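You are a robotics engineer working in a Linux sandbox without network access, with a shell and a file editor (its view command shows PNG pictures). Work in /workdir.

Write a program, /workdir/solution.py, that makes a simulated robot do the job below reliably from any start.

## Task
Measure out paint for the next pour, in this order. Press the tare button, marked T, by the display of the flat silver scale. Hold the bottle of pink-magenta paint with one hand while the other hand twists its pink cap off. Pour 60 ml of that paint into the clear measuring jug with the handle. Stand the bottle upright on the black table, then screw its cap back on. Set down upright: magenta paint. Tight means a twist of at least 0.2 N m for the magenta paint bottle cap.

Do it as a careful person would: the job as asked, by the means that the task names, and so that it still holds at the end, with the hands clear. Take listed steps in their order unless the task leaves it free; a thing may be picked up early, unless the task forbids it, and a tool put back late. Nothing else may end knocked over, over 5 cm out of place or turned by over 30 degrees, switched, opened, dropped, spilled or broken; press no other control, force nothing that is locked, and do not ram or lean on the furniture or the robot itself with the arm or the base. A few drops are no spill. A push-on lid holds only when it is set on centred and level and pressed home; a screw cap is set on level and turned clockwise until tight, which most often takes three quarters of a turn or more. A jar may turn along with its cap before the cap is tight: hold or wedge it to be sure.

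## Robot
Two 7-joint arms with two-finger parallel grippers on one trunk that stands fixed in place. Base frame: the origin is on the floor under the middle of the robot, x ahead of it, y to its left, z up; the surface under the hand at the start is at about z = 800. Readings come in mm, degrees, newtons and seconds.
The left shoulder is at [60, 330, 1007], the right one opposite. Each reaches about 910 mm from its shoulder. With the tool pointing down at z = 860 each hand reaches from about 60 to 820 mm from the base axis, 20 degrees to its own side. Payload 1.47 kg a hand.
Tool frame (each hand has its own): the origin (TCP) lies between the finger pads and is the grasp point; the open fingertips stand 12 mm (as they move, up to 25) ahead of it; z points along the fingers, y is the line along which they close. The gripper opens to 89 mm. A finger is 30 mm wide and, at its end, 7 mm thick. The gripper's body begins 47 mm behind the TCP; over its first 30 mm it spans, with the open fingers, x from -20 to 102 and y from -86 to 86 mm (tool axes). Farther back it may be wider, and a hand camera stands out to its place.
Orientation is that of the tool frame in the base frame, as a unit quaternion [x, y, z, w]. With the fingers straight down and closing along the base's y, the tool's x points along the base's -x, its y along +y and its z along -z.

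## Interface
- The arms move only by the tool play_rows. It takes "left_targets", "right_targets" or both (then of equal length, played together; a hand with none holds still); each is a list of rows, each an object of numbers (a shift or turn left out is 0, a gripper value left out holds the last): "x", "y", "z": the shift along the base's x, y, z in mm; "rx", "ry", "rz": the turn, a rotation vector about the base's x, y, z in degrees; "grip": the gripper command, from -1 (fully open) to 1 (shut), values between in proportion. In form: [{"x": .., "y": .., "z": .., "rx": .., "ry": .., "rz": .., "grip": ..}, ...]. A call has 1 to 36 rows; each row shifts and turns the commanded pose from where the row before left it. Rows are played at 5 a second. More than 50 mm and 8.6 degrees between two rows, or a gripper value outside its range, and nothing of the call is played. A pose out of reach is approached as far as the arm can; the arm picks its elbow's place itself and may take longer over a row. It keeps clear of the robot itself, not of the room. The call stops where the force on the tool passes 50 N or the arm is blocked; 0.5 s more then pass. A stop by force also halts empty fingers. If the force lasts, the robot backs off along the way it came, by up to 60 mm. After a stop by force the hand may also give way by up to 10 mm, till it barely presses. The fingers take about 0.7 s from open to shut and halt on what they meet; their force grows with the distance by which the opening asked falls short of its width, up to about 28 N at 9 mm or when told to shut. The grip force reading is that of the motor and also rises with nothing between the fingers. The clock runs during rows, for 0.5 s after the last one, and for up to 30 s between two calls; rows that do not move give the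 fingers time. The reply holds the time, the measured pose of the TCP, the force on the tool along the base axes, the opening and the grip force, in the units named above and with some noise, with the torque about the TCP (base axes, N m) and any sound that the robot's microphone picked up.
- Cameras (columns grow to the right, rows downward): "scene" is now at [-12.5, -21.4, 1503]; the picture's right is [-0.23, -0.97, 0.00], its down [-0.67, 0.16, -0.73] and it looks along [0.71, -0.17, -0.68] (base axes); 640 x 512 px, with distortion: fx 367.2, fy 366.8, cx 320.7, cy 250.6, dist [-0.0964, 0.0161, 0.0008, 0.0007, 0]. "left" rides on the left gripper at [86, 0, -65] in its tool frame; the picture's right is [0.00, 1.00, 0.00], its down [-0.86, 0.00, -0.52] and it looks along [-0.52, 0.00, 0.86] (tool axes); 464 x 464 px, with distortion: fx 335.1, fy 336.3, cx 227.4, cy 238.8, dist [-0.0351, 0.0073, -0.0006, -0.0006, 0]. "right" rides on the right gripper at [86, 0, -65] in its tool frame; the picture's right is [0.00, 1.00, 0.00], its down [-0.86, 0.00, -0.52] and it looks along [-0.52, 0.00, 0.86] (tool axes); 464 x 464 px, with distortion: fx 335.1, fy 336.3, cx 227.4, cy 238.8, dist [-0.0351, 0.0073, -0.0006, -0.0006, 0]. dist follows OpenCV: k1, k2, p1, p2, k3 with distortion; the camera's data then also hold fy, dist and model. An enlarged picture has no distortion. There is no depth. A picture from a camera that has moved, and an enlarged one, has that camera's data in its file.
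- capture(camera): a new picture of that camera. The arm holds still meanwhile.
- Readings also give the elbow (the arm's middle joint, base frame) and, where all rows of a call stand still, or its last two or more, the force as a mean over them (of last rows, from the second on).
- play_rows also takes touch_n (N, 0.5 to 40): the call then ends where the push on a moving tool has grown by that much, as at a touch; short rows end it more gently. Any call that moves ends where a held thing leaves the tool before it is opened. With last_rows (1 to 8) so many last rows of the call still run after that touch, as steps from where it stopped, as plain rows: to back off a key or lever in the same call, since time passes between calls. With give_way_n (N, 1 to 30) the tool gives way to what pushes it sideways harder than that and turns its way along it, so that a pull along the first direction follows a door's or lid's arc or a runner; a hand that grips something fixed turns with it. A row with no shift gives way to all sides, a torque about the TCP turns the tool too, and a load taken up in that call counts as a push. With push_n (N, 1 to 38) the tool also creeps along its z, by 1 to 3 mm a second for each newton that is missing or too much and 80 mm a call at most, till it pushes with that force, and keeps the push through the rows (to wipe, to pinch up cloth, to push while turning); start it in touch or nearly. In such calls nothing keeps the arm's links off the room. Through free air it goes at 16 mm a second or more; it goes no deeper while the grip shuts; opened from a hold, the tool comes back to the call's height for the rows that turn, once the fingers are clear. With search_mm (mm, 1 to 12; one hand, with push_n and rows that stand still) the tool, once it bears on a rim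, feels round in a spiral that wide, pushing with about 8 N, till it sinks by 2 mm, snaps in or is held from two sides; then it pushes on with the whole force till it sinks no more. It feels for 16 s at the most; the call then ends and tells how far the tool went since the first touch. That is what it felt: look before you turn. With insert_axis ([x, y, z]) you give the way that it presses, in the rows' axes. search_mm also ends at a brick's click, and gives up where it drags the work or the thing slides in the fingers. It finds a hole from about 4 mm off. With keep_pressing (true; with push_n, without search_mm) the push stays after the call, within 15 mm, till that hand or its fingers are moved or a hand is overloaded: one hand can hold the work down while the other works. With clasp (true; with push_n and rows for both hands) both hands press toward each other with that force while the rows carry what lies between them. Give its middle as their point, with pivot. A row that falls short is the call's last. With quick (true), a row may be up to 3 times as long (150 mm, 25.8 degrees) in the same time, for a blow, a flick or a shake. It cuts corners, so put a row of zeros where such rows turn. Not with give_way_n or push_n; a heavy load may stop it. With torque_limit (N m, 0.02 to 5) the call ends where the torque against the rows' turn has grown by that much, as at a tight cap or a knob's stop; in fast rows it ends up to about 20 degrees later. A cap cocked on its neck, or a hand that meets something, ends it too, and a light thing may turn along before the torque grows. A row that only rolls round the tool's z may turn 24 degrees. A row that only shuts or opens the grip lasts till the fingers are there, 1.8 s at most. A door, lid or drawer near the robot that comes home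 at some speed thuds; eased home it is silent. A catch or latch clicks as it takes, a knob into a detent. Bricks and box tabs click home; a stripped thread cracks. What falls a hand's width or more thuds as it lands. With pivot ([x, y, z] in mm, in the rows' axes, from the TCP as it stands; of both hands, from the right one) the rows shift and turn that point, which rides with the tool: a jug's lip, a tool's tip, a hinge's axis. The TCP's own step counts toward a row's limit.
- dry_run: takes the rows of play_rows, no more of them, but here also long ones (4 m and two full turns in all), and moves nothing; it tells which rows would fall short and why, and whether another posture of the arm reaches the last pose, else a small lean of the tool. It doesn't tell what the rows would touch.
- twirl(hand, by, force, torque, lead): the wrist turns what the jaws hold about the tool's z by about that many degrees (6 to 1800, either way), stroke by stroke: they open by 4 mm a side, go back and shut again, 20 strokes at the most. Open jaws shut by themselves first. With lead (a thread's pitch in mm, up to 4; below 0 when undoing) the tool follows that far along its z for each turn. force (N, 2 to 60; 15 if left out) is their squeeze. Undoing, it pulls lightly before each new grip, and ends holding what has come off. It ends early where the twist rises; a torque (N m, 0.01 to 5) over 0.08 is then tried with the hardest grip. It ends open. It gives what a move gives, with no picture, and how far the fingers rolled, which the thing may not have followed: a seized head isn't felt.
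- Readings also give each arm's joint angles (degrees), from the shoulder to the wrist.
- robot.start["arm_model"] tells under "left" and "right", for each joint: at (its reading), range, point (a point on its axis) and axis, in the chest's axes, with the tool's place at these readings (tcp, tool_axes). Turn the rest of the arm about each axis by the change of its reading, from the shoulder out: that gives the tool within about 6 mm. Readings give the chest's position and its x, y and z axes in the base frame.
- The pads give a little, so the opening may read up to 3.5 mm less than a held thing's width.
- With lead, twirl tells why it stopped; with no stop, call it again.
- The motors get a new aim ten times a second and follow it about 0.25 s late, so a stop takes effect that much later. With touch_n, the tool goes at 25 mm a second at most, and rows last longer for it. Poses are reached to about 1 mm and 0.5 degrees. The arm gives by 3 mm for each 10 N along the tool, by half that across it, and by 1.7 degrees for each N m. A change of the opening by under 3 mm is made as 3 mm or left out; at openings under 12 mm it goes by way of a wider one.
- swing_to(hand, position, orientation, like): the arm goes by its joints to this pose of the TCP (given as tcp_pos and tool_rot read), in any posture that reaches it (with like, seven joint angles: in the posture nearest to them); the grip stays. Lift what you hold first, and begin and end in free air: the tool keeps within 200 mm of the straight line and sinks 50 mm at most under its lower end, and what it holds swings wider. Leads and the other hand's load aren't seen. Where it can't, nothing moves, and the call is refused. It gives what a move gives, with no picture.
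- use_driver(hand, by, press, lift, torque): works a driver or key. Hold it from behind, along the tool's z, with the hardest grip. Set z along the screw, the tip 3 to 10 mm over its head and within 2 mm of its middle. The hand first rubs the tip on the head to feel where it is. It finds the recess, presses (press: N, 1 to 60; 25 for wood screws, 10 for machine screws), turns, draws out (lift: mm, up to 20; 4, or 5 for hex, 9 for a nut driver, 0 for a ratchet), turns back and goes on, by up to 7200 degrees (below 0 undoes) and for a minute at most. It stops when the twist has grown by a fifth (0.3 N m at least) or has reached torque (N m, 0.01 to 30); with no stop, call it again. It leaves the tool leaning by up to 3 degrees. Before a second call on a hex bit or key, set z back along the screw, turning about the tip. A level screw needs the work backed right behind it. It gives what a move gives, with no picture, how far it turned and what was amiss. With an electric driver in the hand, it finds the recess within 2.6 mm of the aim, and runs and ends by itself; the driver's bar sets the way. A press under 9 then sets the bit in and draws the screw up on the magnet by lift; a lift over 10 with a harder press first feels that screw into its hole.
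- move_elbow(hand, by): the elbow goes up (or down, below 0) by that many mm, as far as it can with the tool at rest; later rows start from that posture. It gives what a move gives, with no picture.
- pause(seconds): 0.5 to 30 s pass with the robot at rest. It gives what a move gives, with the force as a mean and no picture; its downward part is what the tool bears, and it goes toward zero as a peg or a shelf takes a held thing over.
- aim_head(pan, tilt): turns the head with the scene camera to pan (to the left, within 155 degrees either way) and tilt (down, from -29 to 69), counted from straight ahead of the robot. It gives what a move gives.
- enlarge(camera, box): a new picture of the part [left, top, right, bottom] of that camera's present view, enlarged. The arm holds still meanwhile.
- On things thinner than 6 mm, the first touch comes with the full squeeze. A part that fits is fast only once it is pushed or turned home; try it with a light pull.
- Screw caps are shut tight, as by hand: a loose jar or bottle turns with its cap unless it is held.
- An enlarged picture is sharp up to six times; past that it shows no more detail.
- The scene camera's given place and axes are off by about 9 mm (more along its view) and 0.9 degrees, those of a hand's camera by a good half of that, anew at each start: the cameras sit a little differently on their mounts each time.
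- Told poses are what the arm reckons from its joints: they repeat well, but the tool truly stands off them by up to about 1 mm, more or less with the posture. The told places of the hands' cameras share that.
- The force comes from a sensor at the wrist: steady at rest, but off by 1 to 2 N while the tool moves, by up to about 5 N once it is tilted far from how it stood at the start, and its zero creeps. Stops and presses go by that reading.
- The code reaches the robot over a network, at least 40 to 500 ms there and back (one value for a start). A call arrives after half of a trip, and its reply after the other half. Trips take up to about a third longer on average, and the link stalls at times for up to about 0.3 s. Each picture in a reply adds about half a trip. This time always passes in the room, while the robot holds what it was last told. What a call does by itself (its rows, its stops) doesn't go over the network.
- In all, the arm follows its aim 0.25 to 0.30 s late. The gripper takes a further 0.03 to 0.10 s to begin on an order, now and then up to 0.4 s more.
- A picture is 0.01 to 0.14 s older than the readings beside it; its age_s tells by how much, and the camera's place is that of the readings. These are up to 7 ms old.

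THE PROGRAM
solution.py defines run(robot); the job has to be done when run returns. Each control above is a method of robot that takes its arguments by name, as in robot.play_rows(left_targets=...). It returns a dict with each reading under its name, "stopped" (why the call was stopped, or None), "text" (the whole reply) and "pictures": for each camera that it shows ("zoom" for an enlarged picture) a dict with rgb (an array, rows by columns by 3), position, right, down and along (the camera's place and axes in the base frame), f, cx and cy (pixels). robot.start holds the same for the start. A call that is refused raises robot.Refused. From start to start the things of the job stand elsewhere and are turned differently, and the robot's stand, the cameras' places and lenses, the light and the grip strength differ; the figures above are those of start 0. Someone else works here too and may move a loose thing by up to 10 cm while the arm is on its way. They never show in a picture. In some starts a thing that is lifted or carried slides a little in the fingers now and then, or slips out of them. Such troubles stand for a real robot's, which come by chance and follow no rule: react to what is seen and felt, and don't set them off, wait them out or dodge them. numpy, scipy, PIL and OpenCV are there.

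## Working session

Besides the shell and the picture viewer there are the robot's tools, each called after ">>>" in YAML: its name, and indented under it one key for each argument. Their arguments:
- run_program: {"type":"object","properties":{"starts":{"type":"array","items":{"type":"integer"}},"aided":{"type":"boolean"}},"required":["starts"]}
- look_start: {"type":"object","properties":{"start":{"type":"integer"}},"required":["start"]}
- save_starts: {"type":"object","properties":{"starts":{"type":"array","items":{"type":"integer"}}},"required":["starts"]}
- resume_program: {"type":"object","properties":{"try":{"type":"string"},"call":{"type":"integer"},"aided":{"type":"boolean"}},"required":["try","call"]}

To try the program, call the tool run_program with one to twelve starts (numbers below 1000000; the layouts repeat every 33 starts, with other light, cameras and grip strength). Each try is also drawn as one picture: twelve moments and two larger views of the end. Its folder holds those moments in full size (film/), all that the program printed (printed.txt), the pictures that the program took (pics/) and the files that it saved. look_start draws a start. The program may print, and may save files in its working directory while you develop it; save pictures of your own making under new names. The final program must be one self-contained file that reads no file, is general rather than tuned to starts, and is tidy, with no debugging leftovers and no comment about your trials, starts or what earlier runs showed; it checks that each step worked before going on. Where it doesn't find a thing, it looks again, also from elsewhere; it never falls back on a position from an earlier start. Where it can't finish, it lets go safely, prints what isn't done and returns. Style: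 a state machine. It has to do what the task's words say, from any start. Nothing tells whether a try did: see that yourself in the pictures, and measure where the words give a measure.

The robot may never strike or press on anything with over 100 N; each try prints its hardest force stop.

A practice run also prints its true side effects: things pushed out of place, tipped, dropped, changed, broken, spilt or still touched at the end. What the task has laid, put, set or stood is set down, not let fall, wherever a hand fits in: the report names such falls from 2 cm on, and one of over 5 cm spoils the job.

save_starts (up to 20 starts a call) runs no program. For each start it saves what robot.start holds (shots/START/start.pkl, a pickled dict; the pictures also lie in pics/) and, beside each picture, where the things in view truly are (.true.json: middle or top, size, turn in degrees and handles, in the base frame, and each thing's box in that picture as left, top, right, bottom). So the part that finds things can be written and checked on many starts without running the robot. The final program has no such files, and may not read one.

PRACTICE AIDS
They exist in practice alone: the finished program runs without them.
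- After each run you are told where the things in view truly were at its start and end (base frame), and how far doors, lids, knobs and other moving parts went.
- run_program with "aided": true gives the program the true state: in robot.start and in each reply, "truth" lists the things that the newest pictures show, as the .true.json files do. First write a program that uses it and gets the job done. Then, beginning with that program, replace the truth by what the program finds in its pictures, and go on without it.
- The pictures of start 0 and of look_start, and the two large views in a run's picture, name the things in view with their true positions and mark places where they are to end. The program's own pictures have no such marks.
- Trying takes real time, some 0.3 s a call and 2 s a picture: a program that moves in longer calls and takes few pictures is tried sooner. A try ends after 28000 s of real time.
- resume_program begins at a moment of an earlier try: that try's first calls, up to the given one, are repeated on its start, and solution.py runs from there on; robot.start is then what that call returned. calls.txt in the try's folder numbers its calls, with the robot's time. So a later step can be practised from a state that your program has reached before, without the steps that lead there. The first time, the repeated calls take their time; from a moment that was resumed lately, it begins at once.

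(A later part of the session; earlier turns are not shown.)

>>> run_program:
  starts: [1,2,3,6,8,10,11,14,22,26,29,32]
  aided: true

```text
start 1: the program ran to its end; ended at 22 s after 16 calls; force stops 0; side effects: none; picture: runs/010_start1/film.png
truly, at the start (base frame, mm): scale tare button middle [394.0, -485.0, 819.0], slid to -0.0 (shut 0.0, open 2.0); magenta paint bottle middle [305.0, 21.0, 867.0], turned 167.0 degrees; measuring jug middle [498.0, -445.0, 890.0], turned -90.0 degrees; painting table middle [700.0, 400.0, 400.0], turned -90.0 degrees; magenta paint bottle cap middle [305.0, 21.0, 931.0], turned 167.0 degrees
truly, at the end (base frame, mm): scale tare button middle [394.0, -485.0, 819.0], slid to -0.0 (shut 0.0, open 2.0); magenta paint bottle middle [305.0, 21.0, 867.0], turned 167.0 degrees; measuring jug middle [498.0, -445.0, 890.0], turned -90.0 degrees; painting table middle [700.0, 400.0, 400.0], turned -90.0 degrees; magenta paint bottle cap middle [305.0, 21.0, 931.0], turned 167.0 degrees; aqua stirring stick middle [541.0, 62.0, 853.0], turned -107.0 degrees; aqua paint cup middle [545.0, 73.0, 840.0], turned -90.0 degrees; painting spatula middle [581.0, 222.0, 810.0], turned -169.0 degrees; blue paint cup middle [612.0, 124.0, 840.0], turned -90.0 degrees; blue stirring stick middle [629.0, 117.0, 856.0], turned -35.0 degrees; teal stirring stick middle [695.0, 73.0, 853.0], turned -77.0 degrees; teal paint cup middle [693.0, 84.0, 840.0], turned -90.0 degrees; pale blue stirring stick middle [689.0, 167.0, 853.0], turned -66.0 degrees; pale blue paint cup middle [684.0, 177.0, 840.0], turned -90.0 degrees; plastic paint spreader middle [670.0, -130.0, 804.0], turned -20.0 degrees
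truly, parts that move: scale tare button slides from 0 (shut) to 2 (open) mm: -0 at the start, -0 to -0 on the way, -0 at the end
[1] move t=2.7 stop=None p=[330.4, 299.5, 1199.5] rv=[-0.  1.  0.  0.] F=[-0.1, 0.1, 0.1] M=[-0.02, -0.01, 0.0] w=88.8 gf=0.0 q=[33.5, -34.6, -15.0, 107.3, -8.8, 106.3, -161.4] el=[-37.0, 410.0, 1276.8]
[2] move t=5.2 stop=None p=[329.3, -439.5, 1119.7] rv=[-0.  1.  0. -0.] F=[0.2, -0.1, 0.4] M=[0.02, 0.03, 0.01] w=88.8 gf=0.0 q=[52.7, -56.1, -38.0, 119.9, -32.2, 106.9, -161.3] el=[-47.9, -525.1, 1205.2]
TRUTH [394.0, -485.0, 821.0] [498.0, -445.0, 890.0] [305.0, 21.0, 867.0]
[8] move t=9.7 stop=None p=[379.7, -488.6, 930.3] rv=[-0.13  0.99  0.01  0.07] F=[-0.2, -0.3, 0.1] M=[0.04, -0.03, -0.01] w=0.0 gf=22.7 q=[52.9, -73.1, -63.6, 142.4, -59.6, 83.7, -175.4] el=[-67.1, -577.0, 1114.0]
[10] move t=11.5 stop=None p=[358.8, -494.6, 1079.1] rv=[-0.13  0.99  0.01  0.07] F=[-0.2, -0.3, 0.2] M=[0.03, -0.04, 0.01] w=88.8 gf=0.0 q=[59.0, -71.3, -45.3, 124.1, -46.9, 103.8, -175.5] el=[-45.0, -576.7, 1135.9]
[11] move t=15.6 stop=None p=[305.7, 20.7, 1099.4] rv=[-0.09  1.   -0.   -0.  ] F=[0.2, -0.2, 0.1] M=[0.01, 0.02, 0.0] w=88.8 gf=0.1 q=[88.0, -11.0, -29.3, 105.3, -5.4, 84.4, -130.2] el=[84.8, -342.1, 1303.0]
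TRUTH2 [305.0, 21.0, 867.0]
[13] move t=18.1 stop=None p=[304.8, 22.2, 1010.4] rv=[-0.09  1.   -0.   -0.  ] F=[-0.2, -0.2, -0.1] M=[0.03, -0.02, 0.0] w=88.8 gf=0.1 q=[86.3, -10.5, -28.9, 119.6, -5.4, 69.8, -130.2] el=[85.0, -340.2, 1303.0]
TRUTH2 [305.0, 21.0, 867.0]
[15] move t=21.5 stop=None p=[304.9, 20.3, 1010.1] rv=[ 0.64  0.77  0.   -0.  ] F=[0.0, 0.0, 0.2] M=[0.0, 0.01, 0.0] w=88.8 gf=0.1 q=[79.3, -10.4, -22.6, 120.1, -4.2, 69.6, -41.5] el=[79.0, -339.0, 1304.0]
TRUTH2 [305.0, 21.0, 867.0]

start 2: the program ran to its end; ended at 21 s after 16 calls; force stops 0; side effects: none; picture: runs/010_start2/film.png
truly, at the start (base frame, mm): scale tare button middle [444.0, -535.0, 819.0], slid to -0.0 (shut 0.0, open 2.0); magenta paint bottle middle [499.0, -52.0, 867.0], turned 0.0 degrees; measuring jug middle [548.0, -495.0, 890.0], turned -90.0 degrees; painting table middle [750.0, 350.0, 400.0], turned -90.0 degrees; magenta paint bottle cap middle [499.0, -52.0, 931.0], turned 0.0 degrees; aqua stirring stick middle [591.0, 12.0, 853.0], turned -107.0 degrees; aqua paint cup middle [595.0, 23.0, 840.0], turned -90.0 degrees
truly, at the end (base frame, mm): scale tare button middle [444.0, -535.0, 819.0], slid to -0.0 (shut 0.0, open 2.0); magenta paint bottle middle [499.0, -52.0, 867.0], turned 0.0 degrees; measuring jug middle [548.0, -495.0, 890.0], turned -90.0 degrees; painting table middle [750.0, 350.0, 400.0], turned -90.0 degrees; magenta paint bottle cap middle [499.0, -52.0, 931.0], turned 0.0 degrees; aqua stirring stick middle [591.0, 12.0, 853.0], turned -107.0 degrees; aqua paint cup middle [595.0, 23.0, 840.0], turned -90.0 degrees; blue stirring stick middle [679.0, 67.0, 856.0], turned -35.0 degrees; blue paint cup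 middle [662.0, 74.0, 840.0], turned -90.0 degrees; painting spatula middle [631.0, 172.0, 810.0], turned -169.0 degrees; teal stirring stick middle [745.0, 23.0, 853.0], turned -77.0 degrees; teal paint cup middle [743.0, 34.0, 840.0], turned -90.0 degrees; plastic paint spreader middle [720.0, -180.0, 804.0], turned -20.0 degrees; pale blue stirring stick middle [739.0, 117.0, 853.0], turned -66.0 degrees; pale blue paint cup middle [734.0, 127.0, 840.0], turned -90.0 degrees; white stirring stick middle [814.0, 72.0, 857.0], turned -165.0 degrees
truly, parts that move: scale tare button slides from 0 (shut) to 2 (open) mm: -0 at the start, -0 to -0 on the way, -0 at the end
[1] move t=1.9 stop=None p=[329.6, 301.1, 1199.7] rv=[ 0.  1. -0.  0.] F=[-0.1, 0.0, 0.0] M=[0.01, -0.01, 0.0] w=88.8 gf=0.0 q=[29.4, -34.3, -13.0, 107.4, -7.5, 106.1, -163.5] el=[-41.0, 401.2, 1277.9]
[2] move t=3.9 stop=None p=[329.9, -440.5, 1119.1] rv=[ 0.  1.  0. -0.] F=[0.0, 0.4, 0.3] M=[-0.06, 0.0, 0.0] w=88.8 gf=0.1 q=[60.2, -61.1, -39.0, 119.1, -36.1, 111.1, -155.8] el=[-29.1, -552.0, 1184.0]
TRUTH [444.0, -535.0, 821.0] [548.0, -495.0, 890.0] [499.0, -52.0, 867.0]
[8] move t=8.6 stop=None p=[430.1, -538.0, 930.6] rv=[-0.13  0.99  0.01  0.07] F=[0.3, -0.3, -0.3] M=[0.04, 0.03, 0.01] w=0.0 gf=19.0 q=[67.5, -83.9, -67.1, 128.8, -71.1, 95.6, -175.5] el=[-5.9, -616.0, 1058.0]
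[10] move t=10.7 stop=None p=[408.3, -545.3, 1078.5] rv=[-0.13  0.99  0.01  0.07] F=[0.0, -0.2, 0.2] M=[0.02, -0.01, 0.0] w=88.8 gf=0.1 q=[74.4, -77.7, -49.1, 112.2, -60.1, 112.6, -175.4] el=[23.2, -609.1, 1103.4]
[11] move t=14.8 stop=None p=[500.2, -54.1, 1099.7] rv=[-0.09  1.    0.   -0.  ] F=[0.0, 0.0, 0.0] M=[-0.01, 0.0, 0.0] w=88.8 gf=0.0 q=[151.0, -38.3, -87.6, 81.5, -38.5, 98.4, -132.1] el=[242.9, -371.1, 1238.1]
TRUTH2 [499.0, -52.0, 867.0]
[13] move t=17.4 stop=None p=[498.8, -50.6, 1010.6] rv=[-0.09  1.    0.   -0.  ] F=[0.0, 0.0, -0.1] M=[0.0, -0.01, 0.0] w=88.8 gf=0.0 q=[145.8, -42.7, -88.3, 96.8, -42.6, 86.0, -128.6] el=[253.0, -398.0, 1223.1]
TRUTH2 [499.0, -52.0, 867.0]
[15] move t=20.9 stop=None p=[498.8, -52.0, 1010.6] rv=[ 0.64  0.77 -0.    0.  ] F=[-0.3, -0.2, 0.4] M=[0.02, -0.04, -0.01] w=88.8 gf=0.1 q=[148.3, -25.5, -102.6, 98.4, -25.6, 77.3, -49.2] el=[203.1, -358.0, 1266.1]
TRUTH2 [499.0, -52.0, 867.0]

start 3: the program ran to its end; ended at 18 s after 16 calls; force stops 0; side effects: none; picture: runs/010_start3/film.png
truly, at the start (base frame, mm): scale tare button middle [394.0, -485.0, 819.0], slid to -0.0 (shut 0.0, open 2.0); magenta paint bottle middle [386.0, -290.0, 867.0], turned -61.0 degrees; measuring jug middle [498.0, -445.0, 890.0], turned -90.0 degrees; painting table middle [700.0, 400.0, 400.0], turned -90.0 degrees; magenta paint bottle cap middle [386.0, -290.0, 931.0], turned -61.0 degrees; aqua stirring stick middle [541.0, 62.0, 853.0], turned -107.0 degrees; aqua paint cup middle [545.0, 73.0, 840.0], turned -90.0 degrees
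truly, at the end (base frame, mm): scale tare button middle [394.0, -485.0, 819.0], slid to -0.0 (shut 0.0, open 2.0); magenta paint bottle middle [386.0, -290.0, 867.0], turned -61.0 degrees; measuring jug middle [498.0, -445.0, 890.0], turned -90.0 degrees; painting table middle [700.0, 400.0, 400.0], turned -90.0 degrees; magenta paint bottle cap middle [386.0, -290.0, 931.0], turned -61.0 degrees; scale middle [480.0, -430.0, 809.0], turned -90.0 degrees; sponge middle [696.0, -320.0, 816.0]; plastic paint spreader middle [670.0, -130.0, 804.0], turned -20.0 degrees; aqua stirring stick middle [541.0, 62.0, 853.0], turned -107.0 degrees; aqua paint cup middle [545.0, 73.0, 840.0], turned -90.0 degrees; painting spatula middle [581.0, 222.0, 810.0], turned -169.0 degrees
truly, parts that move: scale tare button slides from 0 (shut) to 2 (open) mm: -0 at the start, -0 to -0 on the way, -0 at the end
[1] move t=2.4 stop=None p=[329.5, 300.9, 1200.1] rv=[ 0.  1. -0.  0.] F=[0.0, 0.0, 0.1] M=[0.0, 0.0, -0.01] w=88.7 gf=0.1 q=[40.3, -36.0, -18.6, 107.1, -11.2, 107.1, -158.4] el=[-30.0, 428.1, 1272.9]
[2] move t=4.3 stop=None p=[330.7, -440.4, 1119.2] rv=[ 0.  1.  0. -0.] F=[-0.1, 0.3, -0.1] M=[-0.04, -0.01, 0.0] w=88.7 gf=0.0 q=[59.7, -60.6, -39.0, 119.1, -35.7, 110.7, -156.3] el=[-29.9, -550.0, 1187.1]
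TRUTH [394.0, -485.0, 821.0] [498.0, -445.0, 890.0] [386.0, -290.0, 867.0]
[8] move t=8.7 stop=None p=[378.9, -488.4, 930.1] rv=[-0.13  0.99  0.01  0.07] F=[0.3, 0.1, 0.1] M=[-0.02, 0.04, 0.0] w=0.0 gf=23.4 q=[57.1, -81.3, -63.0, 141.8, -64.0, 91.2, -172.0] el=[-56.1, -595.9, 1074.9]
[10] move t=10.6 stop=None p=[358.8, -495.0, 1079.0] rv=[-0.13  0.99  0.    0.07] F=[0.4, -0.1, -0.1] M=[0.04, 0.06, 0.0] w=88.7 gf=0.1 q=[64.1, -76.1, -43.9, 123.8, -50.7, 108.5, -171.7] el=[-27.9, -594.1, 1113.9]
[11] move t=12.5 stop=None p=[386.0, -289.9, 1099.9] rv=[-0.09  1.    0.   -0.  ] F=[0.2, -0.2, -0.2] M=[0.0, 0.02, 0.01] w=88.7 gf=0.1 q=[81.9, -50.6, -44.2, 118.9, -32.9, 100.6, -146.5] el=[68.1, -536.2, 1222.0]
TRUTH2 [386.0, -290.0, 867.0]
[13] move t=14.1 stop=None p=[385.9, -289.6, 1010.0] rv=[-0.09  1.   -0.    0.  ] F=[0.0, 0.3, 0.1] M=[-0.05, -0.01, 0.0] w=88.7 gf=0.1 q=[79.5, -55.4, -50.1, 133.8, -39.3, 89.4, -143.9] el=[59.1, -555.9, 1200.9]
TRUTH2 [386.0, -290.0, 867.0]
[15] move t=17.4 stop=None p=[385.9, -289.6, 1009.6] rv=[0.64 0.77 0.   0.  ] F=[0.0, -0.3, 0.3] M=[0.05, -0.01, 0.0] w=88.7 gf=0.1 q=[58.1, -40.2, -39.5, 136.0, -25.1, 78.3, -68.6] el=[5.0, -482.0, 1256.9]
TRUTH2 [386.0, -290.0, 867.0]

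start 6: the program ran to its end; ended at 17 s after 16 calls; force stops 0; side effects: none; picture: runs/010_start6/film.png
truly, at the start (base frame, mm): scale tare button middle [394.0, -435.0, 819.0], slid to -0.0 (shut 0.0, open 2.0); magenta paint bottle middle [467.0, -225.0, 867.0], turned -143.0 degrees; measuring jug middle [498.0, -395.0, 890.0], turned -90.0 degrees; painting table middle [700.0, 450.0, 400.0], turned -90.0 degrees; magenta paint bottle cap middle [467.0, -225.0, 931.0], turned -143.0 degrees; aqua stirring stick middle [541.0, 112.0, 853.0], turned -107.0 degrees; aqua paint cup middle [545.0, 123.0, 840.0], turned -90.0 degrees; scale middle [480.0, -380.0, 809.0], turned -90.0 degrees; blue stirring stick middle [629.0, 167.0, 856.0], turned -35.0 degrees; blue paint cup middle [612.0, 174.0, 840.0], turned -90.0 degrees
truly, at the end (base frame, mm): scale tare button middle [394.0, -435.0, 819.0], slid to -0.0 (shut 0.0, open 2.0); magenta paint bottle middle [467.0, -225.0, 867.0], turned -143.0 degrees; measuring jug middle [498.0, -395.0, 890.0], turned -90.0 degrees; painting table middle [700.0, 450.0, 400.0], turned -90.0 degrees; magenta paint bottle cap middle [467.0, -225.0, 931.0], turned -143.0 degrees; scale middle [480.0, -380.0, 809.0], turned -90.0 degrees; sponge middle [696.0, -270.0, 816.0]; plastic paint spreader middle [670.0, -80.0, 804.0], turned -20.0 degrees; aqua stirring stick middle [541.0, 112.0, 853.0], turned -107.0 degrees; torch gas knob middle [838.0, -154.0, 933.0], turned to 0.0 degrees (shut 0.0, open 90.0); aqua paint cup middle [545.0, 123.0, 840.0], turned -90.0 degrees; torch igniter middle [860.0, -154.0, 955.0], slid to -0.0 (shut 0.0, open 5.0); butane torch middle [860.0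, -131.0, 875.0], turned -90.0 degrees; painting spatula middle [581.0, 272.0, 810.0], turned -169.0 degrees; teal stirring stick middle [695.0, 123.0, 853.0], turned -77.0 degrees; rag middle [832.0, -372.0, 803.0], its own corners [[731.0, -264.0, 803.0], [736.0, -481.0, 803.0], [926.0, -478.0, 803.0], [921.0, -261.0, 804.0]], 100% lying open
truly, parts that move: scale tare button slides from 0 (shut) to 2 (open) mm: -0 at the start, -0 to -0 on the way, -0 at the end; torch gas knob turns from 0 (shut) to 90 (open) degrees: 0 at the start, 0 to 0 on the way, 0 at the end; torch igniter slides from 0 (shut) to 5 (open) mm: -0 at the start, -0 to -0 on the way, -0 at the end
[1] move t=2.3 stop=None p=[329.6, 300.9, 1199.7] rv=[ 0.  1. -0.  0.] F=[0.2, -0.3, -0.2] M=[0.06, 0.05, 0.0] w=88.9 gf=0.0 q=[23.6, -33.7, -9.9, 107.6, -5.5, 105.6, -166.3] el=[-45.9, 385.9, 1278.8]
[2] move t=3.8 stop=None p=[330.2, -440.2, 1119.5] rv=[0. 1. 0. 0.] F=[0.0, -0.4, -0.5] M=[0.06, -0.01, 0.0] w=88.9 gf=0.0 q=[71.0, -68.5, -38.5, 117.7, -41.0, 118.3, -147.7] el=[7.0, -584.0, 1152.8]
TRUTH [394.0, -435.0, 821.0] [498.0, -395.0, 890.0] [467.0, -225.0, 867.0]
[8] move t=7.8 stop=None p=[379.1, -438.2, 929.8] rv=[-0.13  0.99  0.01  0.07] F=[0.3, -0.2, -0.1] M=[0.03, 0.03, 0.01] w=0.0 gf=22.2 q=[67.5, -91.7, -59.4, 145.0, -68.2, 101.1, -159.8] el=[-10.9, -619.1, 1025.0]
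[10] move t=9.6 stop=None p=[359.0, -444.6, 1079.1] rv=[-0.13  0.99  0.01  0.07] F=[0.6, -0.5, 0.2] M=[0.06, 0.07, 0.01] w=88.9 gf=0.1 q=[72.3, -79.2, -40.9, 126.3, -50.1, 111.6, -161.0] el=[7.2, -608.2, 1101.0]
[11] move t=11.7 stop=None p=[467.1, -224.6, 1099.6] rv=[-0.09  1.   -0.   -0.  ] F=[0.2, -0.5, -0.4] M=[0.06, 0.01, -0.01] w=88.9 gf=0.1 q=[107.8, -44.3, -61.4, 103.8, -38.5, 99.0, -142.0] el=[160.9, -493.0, 1234.0]
TRUTH2 [467.0, -225.0, 867.0]
[13] move t=13.2 stop=None p=[466.6, -224.6, 1009.7] rv=[-0.09  1.    0.    0.  ] F=[0.4, 0.1, -0.1] M=[-0.02, 0.05, 0.0] w=88.9 gf=0.0 q=[105.2, -49.7, -66.2, 118.2, -44.4, 87.8, -138.4] el=[161.0, -520.2, 1213.1]
TRUTH2 [467.0, -225.0, 867.0]
[15] move t=16.5 stop=None p=[465.9, -224.9, 1009.7] rv=[0.64 0.77 0.   0.  ] F=[0.3, -0.4, 0.1] M=[0.06, 0.05, 0.01] w=88.9 gf=0.0 q=[90.8, -30.8, -63.5, 120.3, -28.2, 76.1, -61.7] el=[109.1, -459.1, 1270.9]
TRUTH2 [467.0, -225.0, 867.0]

start 8: the program ran to its end; ended at 17 s after 16 calls; force stops 0; side effects: none; picture: runs/010_start8/film.png
truly, at the start (base frame, mm): scale tare button middle [394.0, -485.0, 819.0], slid to -0.0 (shut 0.0, open 2.0); magenta paint bottle middle [269.0, -149.0, 867.0], turned -75.0 degrees; measuring jug middle [498.0, -445.0, 890.0], turned -90.0 degrees; painting table middle [700.0, 400.0, 400.0], turned -90.0 degrees; magenta paint bottle cap middle [269.0, -149.0, 931.0], turned -75.0 degrees; aqua stirring stick middle [541.0, 62.0, 853.0], turned -107.0 degrees; aqua paint cup middle [545.0, 73.0, 840.0], turned -90.0 degrees
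truly, at the end (base frame, mm): scale tare button middle [394.0, -485.0, 819.0], slid to -0.0 (shut 0.0, open 2.0); magenta paint bottle middle [269.0, -149.0, 867.0], turned -75.0 degrees; measuring jug middle [498.0, -445.0, 890.0], turned -90.0 degrees; painting table middle [700.0, 400.0, 400.0], turned -90.0 degrees; magenta paint bottle cap middle [269.0, -149.0, 931.0], turned -75.0 degrees; aqua stirring stick middle [541.0, 62.0, 853.0], turned -107.0 degrees; aqua paint cup middle [545.0, 73.0, 840.0], turned -90.0 degrees; scale middle [480.0, -430.0, 809.0], turned -90.0 degrees; painting spatula middle [581.0, 222.0, 810.0], turned -169.0 degrees
truly, parts that move: scale tare button slides from 0 (shut) to 2 (open) mm: -0 at the start, -0 to -0 on the way, -0 at the end
[1] move t=2.2 stop=None p=[329.9, 300.6, 1199.8] rv=[ 0.  1. -0.  0.] F=[-0.1, -0.4, -0.2] M=[0.04, -0.01, 0.0] w=88.7 gf=0.0 q=[33.5, -34.8, -15.2, 107.3, -8.8, 106.3, -161.5] el=[-37.0, 411.0, 1275.9]
[2] move t=4.4 stop=None p=[330.3, -440.0, 1119.7] rv=[0. 1. 0. 0.] F=[0.4, 0.3, -0.2] M=[-0.04, 0.08, 0.01] w=88.7 gf=0.0 q=[68.3, -66.6, -38.8, 118.1, -39.9, 116.4, -149.8] el=[-3.0, -577.0, 1161.1]
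TRUTH [394.0, -485.0, 821.0] [498.0, -445.0, 890.0] [269.0, -149.0, 867.0]
[8] move t=7.9 stop=None p=[379.4, -488.3, 929.8] rv=[-0.13  0.99  0.01  0.07] F=[0.5, 0.0, 0.2] M=[-0.01, 0.08, 0.01] w=0.0 gf=22.5 q=[62.9, -91.6, -61.0, 141.2, -69.5, 101.2, -168.1] el=[-33.0, -612.0, 1024.0]
[10] move t=9.6 stop=None p=[358.9, -494.6, 1079.0] rv=[-0.13  0.99  0.01  0.07] F=[0.7, 0.1, -0.1] M=[-0.02, 0.1, 0.0] w=88.7 gf=0.0 q=[67.5, -79.2, -43.2, 123.0, -52.2, 111.8, -169.5] el=[-14.0, -603.0, 1100.1]
[11] move t=12.0 stop=None p=[268.3, -148.9, 1099.9] rv=[-0.09  1.   -0.    0.  ] F=[0.4, -0.4, -0.1] M=[0.06, 0.05, 0.01] w=88.7 gf=0.1 q=[82.8, -44.8, -25.1, 127.6, -17.7, 94.5, -127.2] el=[60.1, -503.8, 1247.9]
TRUTH2 [269.0, -149.0, 867.0]
[13] move t=13.3 stop=None p=[269.0, -148.8, 1008.9] rv=[-0.09  1.    0.   -0.  ] F=[0.3, 0.4, 0.0] M=[-0.07, 0.05, 0.01] w=88.7 gf=0.1 q=[81.6, -48.1, -29.7, 143.4, -21.9, 81.3, -125.6] el=[58.0, -519.9, 1236.1]
TRUTH2 [269.0, -149.0, 867.0]
[15] move t=16.4 stop=None p=[270.0, -149.1, 1010.6] rv=[0.64 0.77 0.   0.  ] F=[0.0, 0.2, -0.1] M=[-0.03, 0.01, -0.01] w=88.7 gf=0.2 q=[57.4, -41.6, -12.6, 144.1, -8.6, 76.9, -50.3] el=[-13.8, -468.1, 1260.1]
TRUTH2 [269.0, -149.0, 867.0]

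start 10: the program ran to its end; ended at 15 s after 16 calls; force stops 0; side effects: none; picture: runs/010_start10/film.png
truly, at the start (base frame, mm): scale tare button middle [444.0, -535.0, 819.0], slid to -0.0 (shut 0.0, open 2.0); magenta paint bottle middle [446.0, -316.0, 867.0], turned -180.0 degrees; measuring jug middle [548.0, -495.0, 890.0], turned -90.0 degrees; painting table middle [750.0, 350.0, 400.0], turned -90.0 degrees; magenta paint bottle cap middle [446.0, -316.0, 931.0], turned -180.0 degrees; aqua stirring stick middle [591.0, 12.0, 853.0], turned -107.0 degrees; aqua paint cup middle [595.0, 23.0, 840.0], turned -90.0 degrees
truly, at the end (base frame, mm): scale tare button middle [444.0, -535.0, 819.0], slid to -0.0 (shut 0.0, open 2.0); magenta paint bottle middle [446.0, -316.0, 867.0], turned -180.0 degrees; measuring jug middle [548.0, -495.0, 890.0], turned -90.0 degrees; painting table middle [750.0, 350.0, 400.0], turned -90.0 degrees; magenta paint bottle cap middle [446.0, -316.0, 931.0], turned -180.0 degrees; scale middle [530.0, -480.0, 809.0], turned -90.0 degrees; sponge middle [746.0, -370.0, 816.0]; plastic paint spreader middle [720.0, -180.0, 804.0], turned -20.0 degrees; aqua stirring stick middle [591.0, 12.0, 853.0], turned -107.0 degrees; aqua paint cup middle [595.0, 23.0, 840.0], turned -90.0 degrees
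truly, parts that move: scale tare button slides from 0 (shut) to 2 (open) mm: -0 at the start, -0 to -0 on the way, -0 at the end
[1] move t=2.4 stop=None p=[330.0, 299.9, 1199.6] rv=[ 0.  1. -0.  0.] F=[0.5, -0.3, -0.1] M=[0.02, 0.07, 0.01] w=88.8 gf=0.0 q=[35.7, -35.2, -16.2, 107.3, -9.5, 106.5, -160.4] el=[-35.0, 416.2, 1274.9]
[2] move t=4.0 stop=None p=[329.8, -439.6, 1120.2] rv=[ 0.  1.  0. -0.] F=[0.2, 0.2, 0.1] M=[-0.02, 0.03, 0.02] w=88.8 gf=0.0 q=[-67.8, -41.8, 27.7, 121.8, 18.2, 96.5, 135.6] el=[22.0, -172.0, 1255.9]
TRUTH [444.0, -535.0, 821.0] [548.0, -495.0, 890.0] [446.0, -316.0, 867.0]
[8] move t=7.6 stop=None p=[429.5, -538.7, 929.6] rv=[-0.13  0.99  0.01  0.07] F=[0.2, -0.1, -0.3] M=[0.02, 0.01, 0.01] w=0.0 gf=21.6 q=[-71.0, -12.3, 37.8, 135.0, 17.3, 50.7, 120.8] el=[83.0, -299.0, 1302.1]
[10] move t=9.1 stop=None p=[408.6, -544.3, 1078.4] rv=[-0.13  0.99  0.01  0.07] F=[0.1, 0.0, -0.5] M=[0.01, 0.0, 0.01] w=88.8 gf=0.1 q=[-72.2, -21.4, 30.6, 117.8, 17.9, 77.1, 118.5] el=[66.1, -259.9, 1296.0]
[11] move t=10.8 stop=None p=[446.1, -315.9, 1100.4] rv=[-0.09  1.   -0.    0.  ] F=[-0.1, -0.3, 0.0] M=[0.04, -0.03, 0.01] w=88.8 gf=0.1 q=[-66.2, -32.7, 49.7, 111.7, 24.3, 90.6, 148.9] el=[44.1, -195.0, 1272.1]
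TRUTH2 [446.0, -316.0, 867.0]
[13] move t=12.1 stop=None p=[446.4, -316.2, 1009.9] rv=[-0.09  1.    0.    0.  ] F=[0.0, 0.1, -0.3] M=[-0.01, -0.02, 0.02] w=88.8 gf=0.0 q=[-64.6, -33.6, 54.1, 126.1, 27.6, 76.9, 147.5] el=[40.2, -188.1, 1267.9]
TRUTH2 [446.0, -316.0, 867.0]
[15] move t=15.0 stop=None p=[446.3, -316.4, 1009.7] rv=[ 0.51  0.86 -0.    0.  ] F=[0.1, -0.1, 0.0] M=[0.03, 0.03, 0.0] w=88.8 gf=0.0 q=[-136.8, -111.3, 27.7, 117.4, 82.4, 153.9, 175.3] el=[288.1, -149.0, 944.1]
      ['right hand out of reach, approached as far as the arm can: row 10 (row 10: joint 7 at its end (1 is at the shoulder); short by 0.0 mm and 4.0 degrees)']
TRUTH2 [446.0, -316.0, 867.0]

start 11: the program ran to its end; ended at 22 s after 16 calls; force stops 0; side effects: none; picture: runs/010_start11/film.png
truly, at the start (base frame, mm): scale tare button middle [444.0, -435.0, 819.0], slid to -0.0 (shut 0.0, open 2.0); magenta paint bottle middle [313.0, 43.0, 867.0], turned -120.0 degrees; measuring jug middle [548.0, -395.0, 890.0], turned -90.0 degrees; painting table middle [750.0, 450.0, 400.0], turned -90.0 degrees; magenta paint bottle cap middle [313.0, 43.0, 931.0], turned -120.0 degrees
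truly, at the end (base frame, mm): scale tare button middle [444.0, -435.0, 819.0], slid to -0.0 (shut 0.0, open 2.0); magenta paint bottle middle [313.0, 43.0, 867.0], turned -120.0 degrees; measuring jug middle [548.0, -395.0, 890.0], turned -90.0 degrees; painting table middle [750.0, 450.0, 400.0], turned -90.0 degrees; magenta paint bottle cap middle [313.0, 43.0, 931.0], turned -120.0 degrees; aqua stirring stick middle [591.0, 112.0, 853.0], turned -107.0 degrees; aqua paint cup middle [595.0, 123.0, 840.0], turned -90.0 degrees; painting spatula middle [631.0, 272.0, 810.0], turned -169.0 degrees; blue paint cup middle [662.0, 174.0, 840.0], turned -90.0 degrees; blue stirring stick middle [679.0, 167.0, 856.0], turned -35.0 degrees
truly, parts that move: scale tare button slides from 0 (shut) to 2 (open) mm: -0 at the start, -0 to -0 on the way, -0 at the end
[1] move t=2.1 stop=None p=[329.8, 300.1, 1199.6] rv=[ 0.  1.  0. -0.] F=[-0.2, 0.0, 0.1] M=[0.0, -0.03, 0.01] w=88.8 gf=0.0 q=[34.0, -34.8, -15.3, 107.3, -9.0, 106.4, -161.3] el=[-36.0, 411.9, 1277.0]
[2] move t=4.4 stop=None p=[329.5, -440.2, 1119.5] rv=[0. 1. 0. 0.] F=[0.2, 0.2, 0.2] M=[-0.02, 0.03, 0.0] w=88.8 gf=0.0 q=[61.4, -62.0, -39.0, 119.0, -36.5, 111.8, -154.9] el=[-25.9, -556.0, 1181.1]
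TRUTH [444.0, -435.0, 821.0] [548.0, -395.0, 890.0] [313.0, 43.0, 867.0]
[8] move t=9.3 stop=None p=[429.6, -438.2, 929.3] rv=[-0.13  0.99  0.01  0.07] F=[0.4, -0.1, 0.1] M=[0.03, 0.04, 0.01] w=0.0 gf=22.7 q=[68.8, -73.1, -66.2, 138.2, -63.6, 84.8, -163.6] el=[4.9, -603.1, 1112.9]
[10] move t=11.3 stop=None p=[408.7, -445.2, 1079.6] rv=[-0.13  0.99  0.01  0.07] F=[0.4, -0.4, -0.2] M=[0.05, 0.05, 0.0] w=88.8 gf=0.1 q=[69.5, -66.2, -48.5, 121.4, -47.6, 99.9, -168.2] el=[7.9, -582.0, 1157.0]
[11] move t=15.4 stop=None p=[313.0, 42.7, 1099.9] rv=[-0.09  1.    0.    0.  ] F=[-0.1, -0.1, 0.2] M=[0.02, -0.01, -0.01] w=88.8 gf=0.1 q=[99.5, -7.0, -40.4, 100.9, -4.7, 84.3, -130.8] el=[92.9, -321.2, 1303.0]
TRUTH2 [313.0, 43.0, 867.0]
[13] move t=17.9 stop=None p=[312.8, 44.3, 1009.8] rv=[-0.09  1.    0.    0.  ] F=[0.2, -0.2, 0.0] M=[0.04, 0.03, 0.0] w=88.8 gf=0.1 q=[97.3, -6.5, -39.5, 115.4, -4.5, 69.5, -130.4] el=[92.1, -319.0, 1303.1]
TRUTH2 [313.0, 43.0, 867.0]
[15] move t=21.4 stop=None p=[312.8, 43.6, 1010.4] rv=[ 0.65  0.76  0.   -0.  ] F=[-0.1, -0.1, 0.1] M=[0.03, -0.01, 0.0] w=88.8 gf=0.1 q=[93.6, -6.4, -36.0, 115.5, -4.0, 69.5, -40.5] el=[90.1, -318.9, 1303.0]
TRUTH2 [313.0, 43.0, 867.0]

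start 14: the program ran to its end; ended at 25 s after 16 calls; force stops 0; side effects: none; picture: runs/010_start14/film.png
truly, at the start (base frame, mm): scale tare button middle [394.0, -485.0, 819.0], slid to -0.0 (shut 0.0, open 2.0); magenta paint bottle middle [234.0, -72.0, 867.0], turned 18.0 degrees; measuring jug middle [498.0, -445.0, 890.0], turned -90.0 degrees; painting table middle [700.0, 400.0, 400.0], turned -90.0 degrees; magenta paint bottle cap middle [234.0, -72.0, 931.0], turned 18.0 degrees; aqua stirring stick middle [541.0, 62.0, 853.0], turned -107.0 degrees; aqua paint cup middle [545.0, 73.0, 840.0], turned -90.0 degrees
truly, at the end (base frame, mm): scale tare button middle [394.0, -485.0, 819.0], slid to -0.0 (shut 0.0, open 2.0); magenta paint bottle middle [234.0, -72.0, 867.0], turned 18.0 degrees; measuring jug middle [498.0, -445.0, 890.0], turned -90.0 degrees; painting table middle [700.0, 400.0, 400.0], turned -90.0 degrees; magenta paint bottle cap middle [234.0, -72.0, 931.0], turned 18.0 degrees; aqua stirring stick middle [541.0, 62.0, 853.0], turned -107.0 degrees; aqua paint cup middle [545.0, 73.0, 840.0], turned -90.0 degrees; painting spatula middle [581.0, 222.0, 810.0], turned -169.0 degrees
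truly, parts that move: scale tare button slides from 0 (shut) to 2 (open) mm: -0 at the start, -0 to -0 on the way, -0 at the end
[1] move t=2.4 stop=None p=[330.1, 300.4, 1200.6] rv=[ 0.  1. -0.  0.] F=[-0.2, 0.2, 0.6] M=[-0.04, -0.03, 0.0] w=88.9 gf=0.0 q=[27.1, -33.9, -11.7, 107.3, -6.7, 105.9, -164.5] el=[-43.0, 394.0, 1279.0]
[2] move t=4.5 stop=None p=[329.9, -440.0, 1119.5] rv=[ 0.  1.  0. -0.] F=[0.2, 0.4, 0.8] M=[-0.06, 0.02, 0.0] w=88.9 gf=0.1 q=[62.6, -62.6, -39.0, 118.8, -37.0, 112.5, -154.1] el=[-22.0, -559.0, 1177.9]
TRUTH [394.0, -485.0, 821.0] [498.0, -445.0, 890.0] [234.0, -72.0, 867.0]
[8] move t=11.4 stop=None p=[379.0, -488.8, 929.6] rv=[-0.13  0.99  0.01  0.07] F=[-0.2, -0.2, 0.0] M=[0.04, -0.02, 0.01] w=0.0 gf=18.8 q=[59.0, -84.9, -62.4, 141.6, -66.1, 94.6, -170.3] el=[-49.0, -602.0, 1057.0]
[10] move t=14.1 stop=None p=[359.2, -494.1, 1079.2] rv=[-0.13  0.99  0.01  0.07] F=[-0.2, -0.4, 0.4] M=[0.06, -0.02, 0.01] w=88.9 gf=0.0 q=[65.7, -77.2, -43.8, 123.2, -51.1, 110.0, -171.0] el=[-21.0, -597.9, 1109.0]
[11] move t=17.5 stop=None p=[234.1, -72.0, 1099.7] rv=[-0.09  1.   -0.    0.  ] F=[0.3, -0.1, 0.5] M=[0.0, 0.04, 0.0] w=88.9 gf=0.0 q=[83.6, -34.2, -18.9, 123.8, -10.6, 89.1, -122.0] el=[62.9, -455.1, 1276.9]
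TRUTH2 [234.0, -72.0, 867.0]
[13] move t=20.0 stop=None p=[234.3, -72.1, 1008.9] rv=[-0.09  1.    0.    0.  ] F=[0.0, -0.1, 0.4] M=[0.01, -0.01, 0.0] w=88.9 gf=0.1 q=[81.8, -35.5, -20.6, 139.5, -12.3, 74.5, -121.9] el=[60.1, -461.0, 1274.0]
TRUTH2 [234.0, -72.0, 867.0]
[15] move t=24.1 stop=None p=[234.0, -71.7, 1011.1] rv=[0.64 0.77 0.   0.  ] F=[0.0, 0.3, 0.1] M=[-0.04, 0.0, 0.0] w=88.9 gf=0.1 q=[61.1, -33.0, -3.9, 139.5, -2.5, 73.4, -41.5] el=[7.2, -432.8, 1280.9]
TRUTH2 [234.0, -72.0, 867.0]

start 22: the program ran to its end; ended at 18 s after 16 calls; force stops 0; side effects: none; picture: runs/010_start22/film.png
truly, at the start (base frame, mm): scale tare button middle [444.0, -435.0, 819.0], slid to -0.0 (shut 0.0, open 2.0); magenta paint bottle middle [471.0, 56.0, 867.0], turned -1.0 degrees; measuring jug middle [548.0, -395.0, 890.0], turned -90.0 degrees; painting table middle [750.0, 450.0, 400.0], turned -90.0 degrees; magenta paint bottle cap middle [471.0, 56.0, 931.0], turned -1.0 degrees; aqua stirring stick middle [591.0, 112.0, 853.0], turned -107.0 degrees
truly, at the end (base frame, mm): scale tare button middle [444.0, -435.0, 819.0], slid to -0.0 (shut 0.0, open 2.0); magenta paint bottle middle [471.0, 56.0, 867.0], turned -1.0 degrees; measuring jug middle [548.0, -395.0, 890.0], turned -90.0 degrees; painting table middle [750.0, 450.0, 400.0], turned -90.0 degrees; magenta paint bottle cap middle [471.0, 56.0, 931.0], turned -1.0 degrees; aqua stirring stick middle [591.0, 112.0, 853.0], turned -107.0 degrees; aqua paint cup middle [595.0, 123.0, 840.0], turned -90.0 degrees; blue stirring stick middle [679.0, 167.0, 856.0], turned -35.0 degrees; blue paint cup middle [662.0, 174.0, 840.0], turned -90.0 degrees; painting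 spatula middle [631.0, 272.0, 810.0], turned -169.0 degrees; teal stirring stick middle [745.0, 123.0, 853.0], turned -77.0 degrees; teal paint cup middle [743.0, 134.0, 840.0], turned -90.0 degrees; plastic paint spreader middle [720.0, -80.0, 804.0], turned -20.0 degrees; pale blue stirring stick middle [739.0, 217.0, 853.0], turned -66.0 degrees; pale blue paint cup middle [734.0, 227.0, 840.0], turned -90.0 degrees; white stirring stick middle [814.0, 172.0, 857.0], turned -165.0 degrees
truly, parts that move: scale tare button slides from 0 (shut) to 2 (open) mm: -0 at the start, -0 to -0 on the way, -0 at the end
[1] move t=2.4 stop=None p=[330.8, 298.5, 1199.6] rv=[0. 1. 0. 0.] F=[0.5, 0.1, 0.5] M=[-0.02, 0.07, 0.0] w=89.0 gf=0.1 q=[33.7, -34.5, -15.0, 107.2, -8.8, 106.3, -161.4] el=[-36.0, 410.1, 1277.0]
[2] move t=4.8 stop=None p=[330.3, -440.1, 1119.9] rv=[0. 1. 0. 0.] F=[-0.3, 0.2, -0.1] M=[-0.03, -0.05, -0.01] w=89.0 gf=0.0 q=[62.8, -62.7, -38.9, 118.7, -37.3, 112.6, -153.9] el=[-21.1, -560.0, 1177.9]
TRUTH [444.0, -435.0, 821.0] [548.0, -395.0, 890.0] [471.0, 56.0, 867.0]
[8] move t=8.4 stop=None p=[429.2, -438.7, 929.8] rv=[-0.13  0.99  0.01  0.07] F=[-0.3, -0.1, -0.2] M=[0.0, -0.05, -0.01] w=0.0 gf=22.8 q=[69.5, -75.0, -66.0, 137.9, -64.3, 86.5, -163.6] el=[8.0, -607.1, 1103.1]
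[10] move t=9.9 stop=None p=[409.0, -445.1, 1078.7] rv=[-0.13  0.99  0.01  0.07] F=[-0.2, -0.3, -0.3] M=[0.04, -0.03, -0.02] w=89.0 gf=0.0 q=[70.8, -67.4, -48.3, 121.5, -48.9, 101.1, -167.1] el=[12.1, -586.0, 1151.9]
[11] move t=13.3 stop=None p=[472.3, 55.3, 1099.9] rv=[-0.08  1.    0.    0.  ] F=[0.4, -0.1, 0.3] M=[0.01, 0.06, -0.01] w=89.0 gf=0.0 q=[83.5, 29.5, -60.8, 69.5, 25.5, 94.3, -161.4] el=[125.1, -170.0, 1248.9]
TRUTH2 [471.0, 56.0, 867.0]
[13] move t=14.6 stop=None p=[470.3, 56.0, 1009.5] rv=[-0.09  1.    0.   -0.  ] F=[-0.1, 0.2, 0.3] M=[-0.02, -0.02, -0.01] w=89.0 gf=0.1 q=[90.3, 29.8, -62.5, 86.6, 26.9, 80.2, -164.1] el=[106.0, -163.0, 1249.1]
TRUTH2 [471.0, 56.0, 867.0]
[15] move t=17.7 stop=None p=[471.6, 55.5, 1009.7] rv=[0.64 0.77 0.   0.  ] F=[-0.2, 0.2, 0.1] M=[-0.03, -0.04, 0.0] w=89.0 gf=0.0 q=[96.8, 40.6, -78.1, 85.6, 39.6, 85.6, -81.3] el=[88.0, -127.2, 1222.9]
TRUTH2 [471.0, 56.0, 867.0]

start 26: the program ran to its end; ended at 17 s after 16 calls; force stops 0; side effects: none; picture: runs/010_start26/film.png
truly, at the start (base frame, mm): scale tare button middle [444.0, -485.0, 819.0], slid to -0.0 (shut 0.0, open 2.0); magenta paint bottle middle [608.0, -292.0, 867.0], turned -108.0 degrees; measuring jug middle [548.0, -445.0, 890.0], turned -90.0 degrees; painting table middle [750.0, 400.0, 400.0], turned -90.0 degrees; magenta paint bottle cap middle [608.0, -292.0, 931.0], turned -108.0 degrees; aqua stirring stick middle [591.0, 62.0, 853.0], turned -107.0 degrees; aqua paint cup middle [595.0, 73.0, 840.0], turned -90.0 degrees
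truly, at the end (base frame, mm): scale tare button middle [444.0, -485.0, 819.0], slid to -0.0 (shut 0.0, open 2.0); magenta paint bottle middle [608.0, -292.0, 867.0], turned -108.0 degrees; measuring jug middle [548.0, -445.0, 890.0], turned -90.0 degrees; painting table middle [750.0, 400.0, 400.0], turned -90.0 degrees; magenta paint bottle cap middle [608.0, -292.0, 931.0], turned -108.0 degrees; sponge middle [746.0, -320.0, 816.0]; scale middle [530.0, -430.0, 809.0], turned -90.0 degrees; plastic paint spreader middle [720.0, -130.0, 804.0], turned -20.0 degrees; torch gas knob middle [888.0, -204.0, 933.0], turned to 0.0 degrees (shut 0.0, open 90.0); butane torch middle [910.0, -180.0, 875.0], turned -90.0 degrees; rag middle [882.0, -422.0, 803.0], its own corners [[781.0, -314.0, 803.0], [787.0, -531.0, 803.0], [976.0, -527.0, 803.0], [971.0, -311.0, 804.0]], 100% lying open; aqua stirring stick middle [591.0, 62.0, 853.0], turned -107.0 degrees; aqua paint cup middle [595.0, 73.0, 840.0], turned -90.0 degrees; teal stirring stick middle [745.0, 73.0, 853.0], turned -77.0 degrees; teal paint cup middle [743.0, 84.0, 840.0], turned -90.0 degrees; blue stirring stick middle [679.0, 117.0, 856.0], turned -35.0 degrees
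truly, parts that move: scale tare button slides from 0 (shut) to 2 (open) mm: -0 at the start, -0 to -0 on the way, -0 at the end; torch gas knob turns from 0 (shut) to 90 (open) degrees: 0 at the start, 0 to 0 on the way, 0 at the end; torch igniter slides from 0 (shut) to 5 (open) mm: -0 at the start, -0 to -0 on the way, -0 at the end
[1] move t=2.2 stop=None p=[329.3, 300.4, 1200.1] rv=[ 0.  1. -0. -0.] F=[0.1, 0.3, 0.2] M=[-0.03, 0.02, 0.0] w=88.8 gf=0.1 q=[34.0, -34.9, -15.4, 107.2, -9.0, 106.5, -161.3] el=[-37.1, 412.1, 1275.9]
[2] move t=3.7 stop=None p=[329.8, -440.5, 1120.1] rv=[-0.  1.  0.  0.] F=[0.0, -0.4, 0.4] M=[0.08, 0.01, 0.0] w=88.8 gf=0.1 q=[-57.7, -39.0, 22.1, 122.3, 13.9, 94.4, 140.8] el=[-2.1, -196.1, 1264.8]
TRUTH [444.0, -485.0, 821.0] [548.0, -445.0, 890.0] [608.0, -292.0, 867.0]
[8] move t=7.9 stop=None p=[429.4, -487.7, 929.4] rv=[-0.13  0.99  0.01  0.07] F=[0.4, -0.2, -0.2] M=[0.04, 0.03, 0.0] w=0.0 gf=23.2 q=[-55.3, -16.5, 28.8, 139.8, 17.1, 50.2, 127.5] el=[59.0, -284.0, 1301.0]
[10] move t=9.7 stop=None p=[408.2, -495.5, 1079.1] rv=[-0.13  0.99  0.01  0.07] F=[0.4, -0.1, -0.1] M=[0.01, 0.05, 0.01] w=88.8 gf=0.2 q=[-57.7, -25.6, 23.1, 122.4, 16.2, 76.5, 125.8] el=[32.8, -249.1, 1292.0]
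[11] move t=12.1 stop=None p=[609.6, -293.4, 1100.2] rv=[-0.09  1.    0.01  0.  ] F=[-0.2, 0.3, 0.0] M=[-0.06, -0.03, 0.01] w=88.8 gf=0.1 q=[-4.2, 16.1, 9.7, 74.9, -2.1, 89.1, 175.3] el=[190.9, -331.1, 1274.0]
TRUTH2 [608.0, -292.0, 867.0]
[13] move t=13.7 stop=None p=[607.7, -291.0, 1010.1] rv=[-0.09  1.   -0.    0.  ] F=[0.4, -0.3, 0.4] M=[0.05, 0.07, 0.0] w=88.8 gf=0.0 q=[-3.9, 14.3, 9.2, 92.1, -2.4, 73.8, 175.6] el=[183.0, -330.2, 1277.9]
TRUTH2 [608.0, -292.0, 867.0]
[15] move t=16.3 stop=None p=[607.3, -289.1, 1008.8] rv=[ 0.28  0.96 -0.    0.  ] F=[0.1, 0.6, 0.0] M=[-0.07, 0.02, -0.01] w=88.8 gf=0.0 q=[47.9, 89.3, -128.8, 85.9, 92.2, 128.8, 175.4] el=[287.0, -140.0, 1044.0]
      ['right hand out of reach, approached as far as the arm can: row 7 (row 7: joint 7 at its end (1 is at the shoulder); short by 1.0 mm and 7.0 degrees)']
TRUTH2 [608.0, -292.0, 867.0]

start 29: the program ran to its end; ended at 17 s after 16 calls; force stops 0; side effects: none; picture: runs/010_start29/film.png
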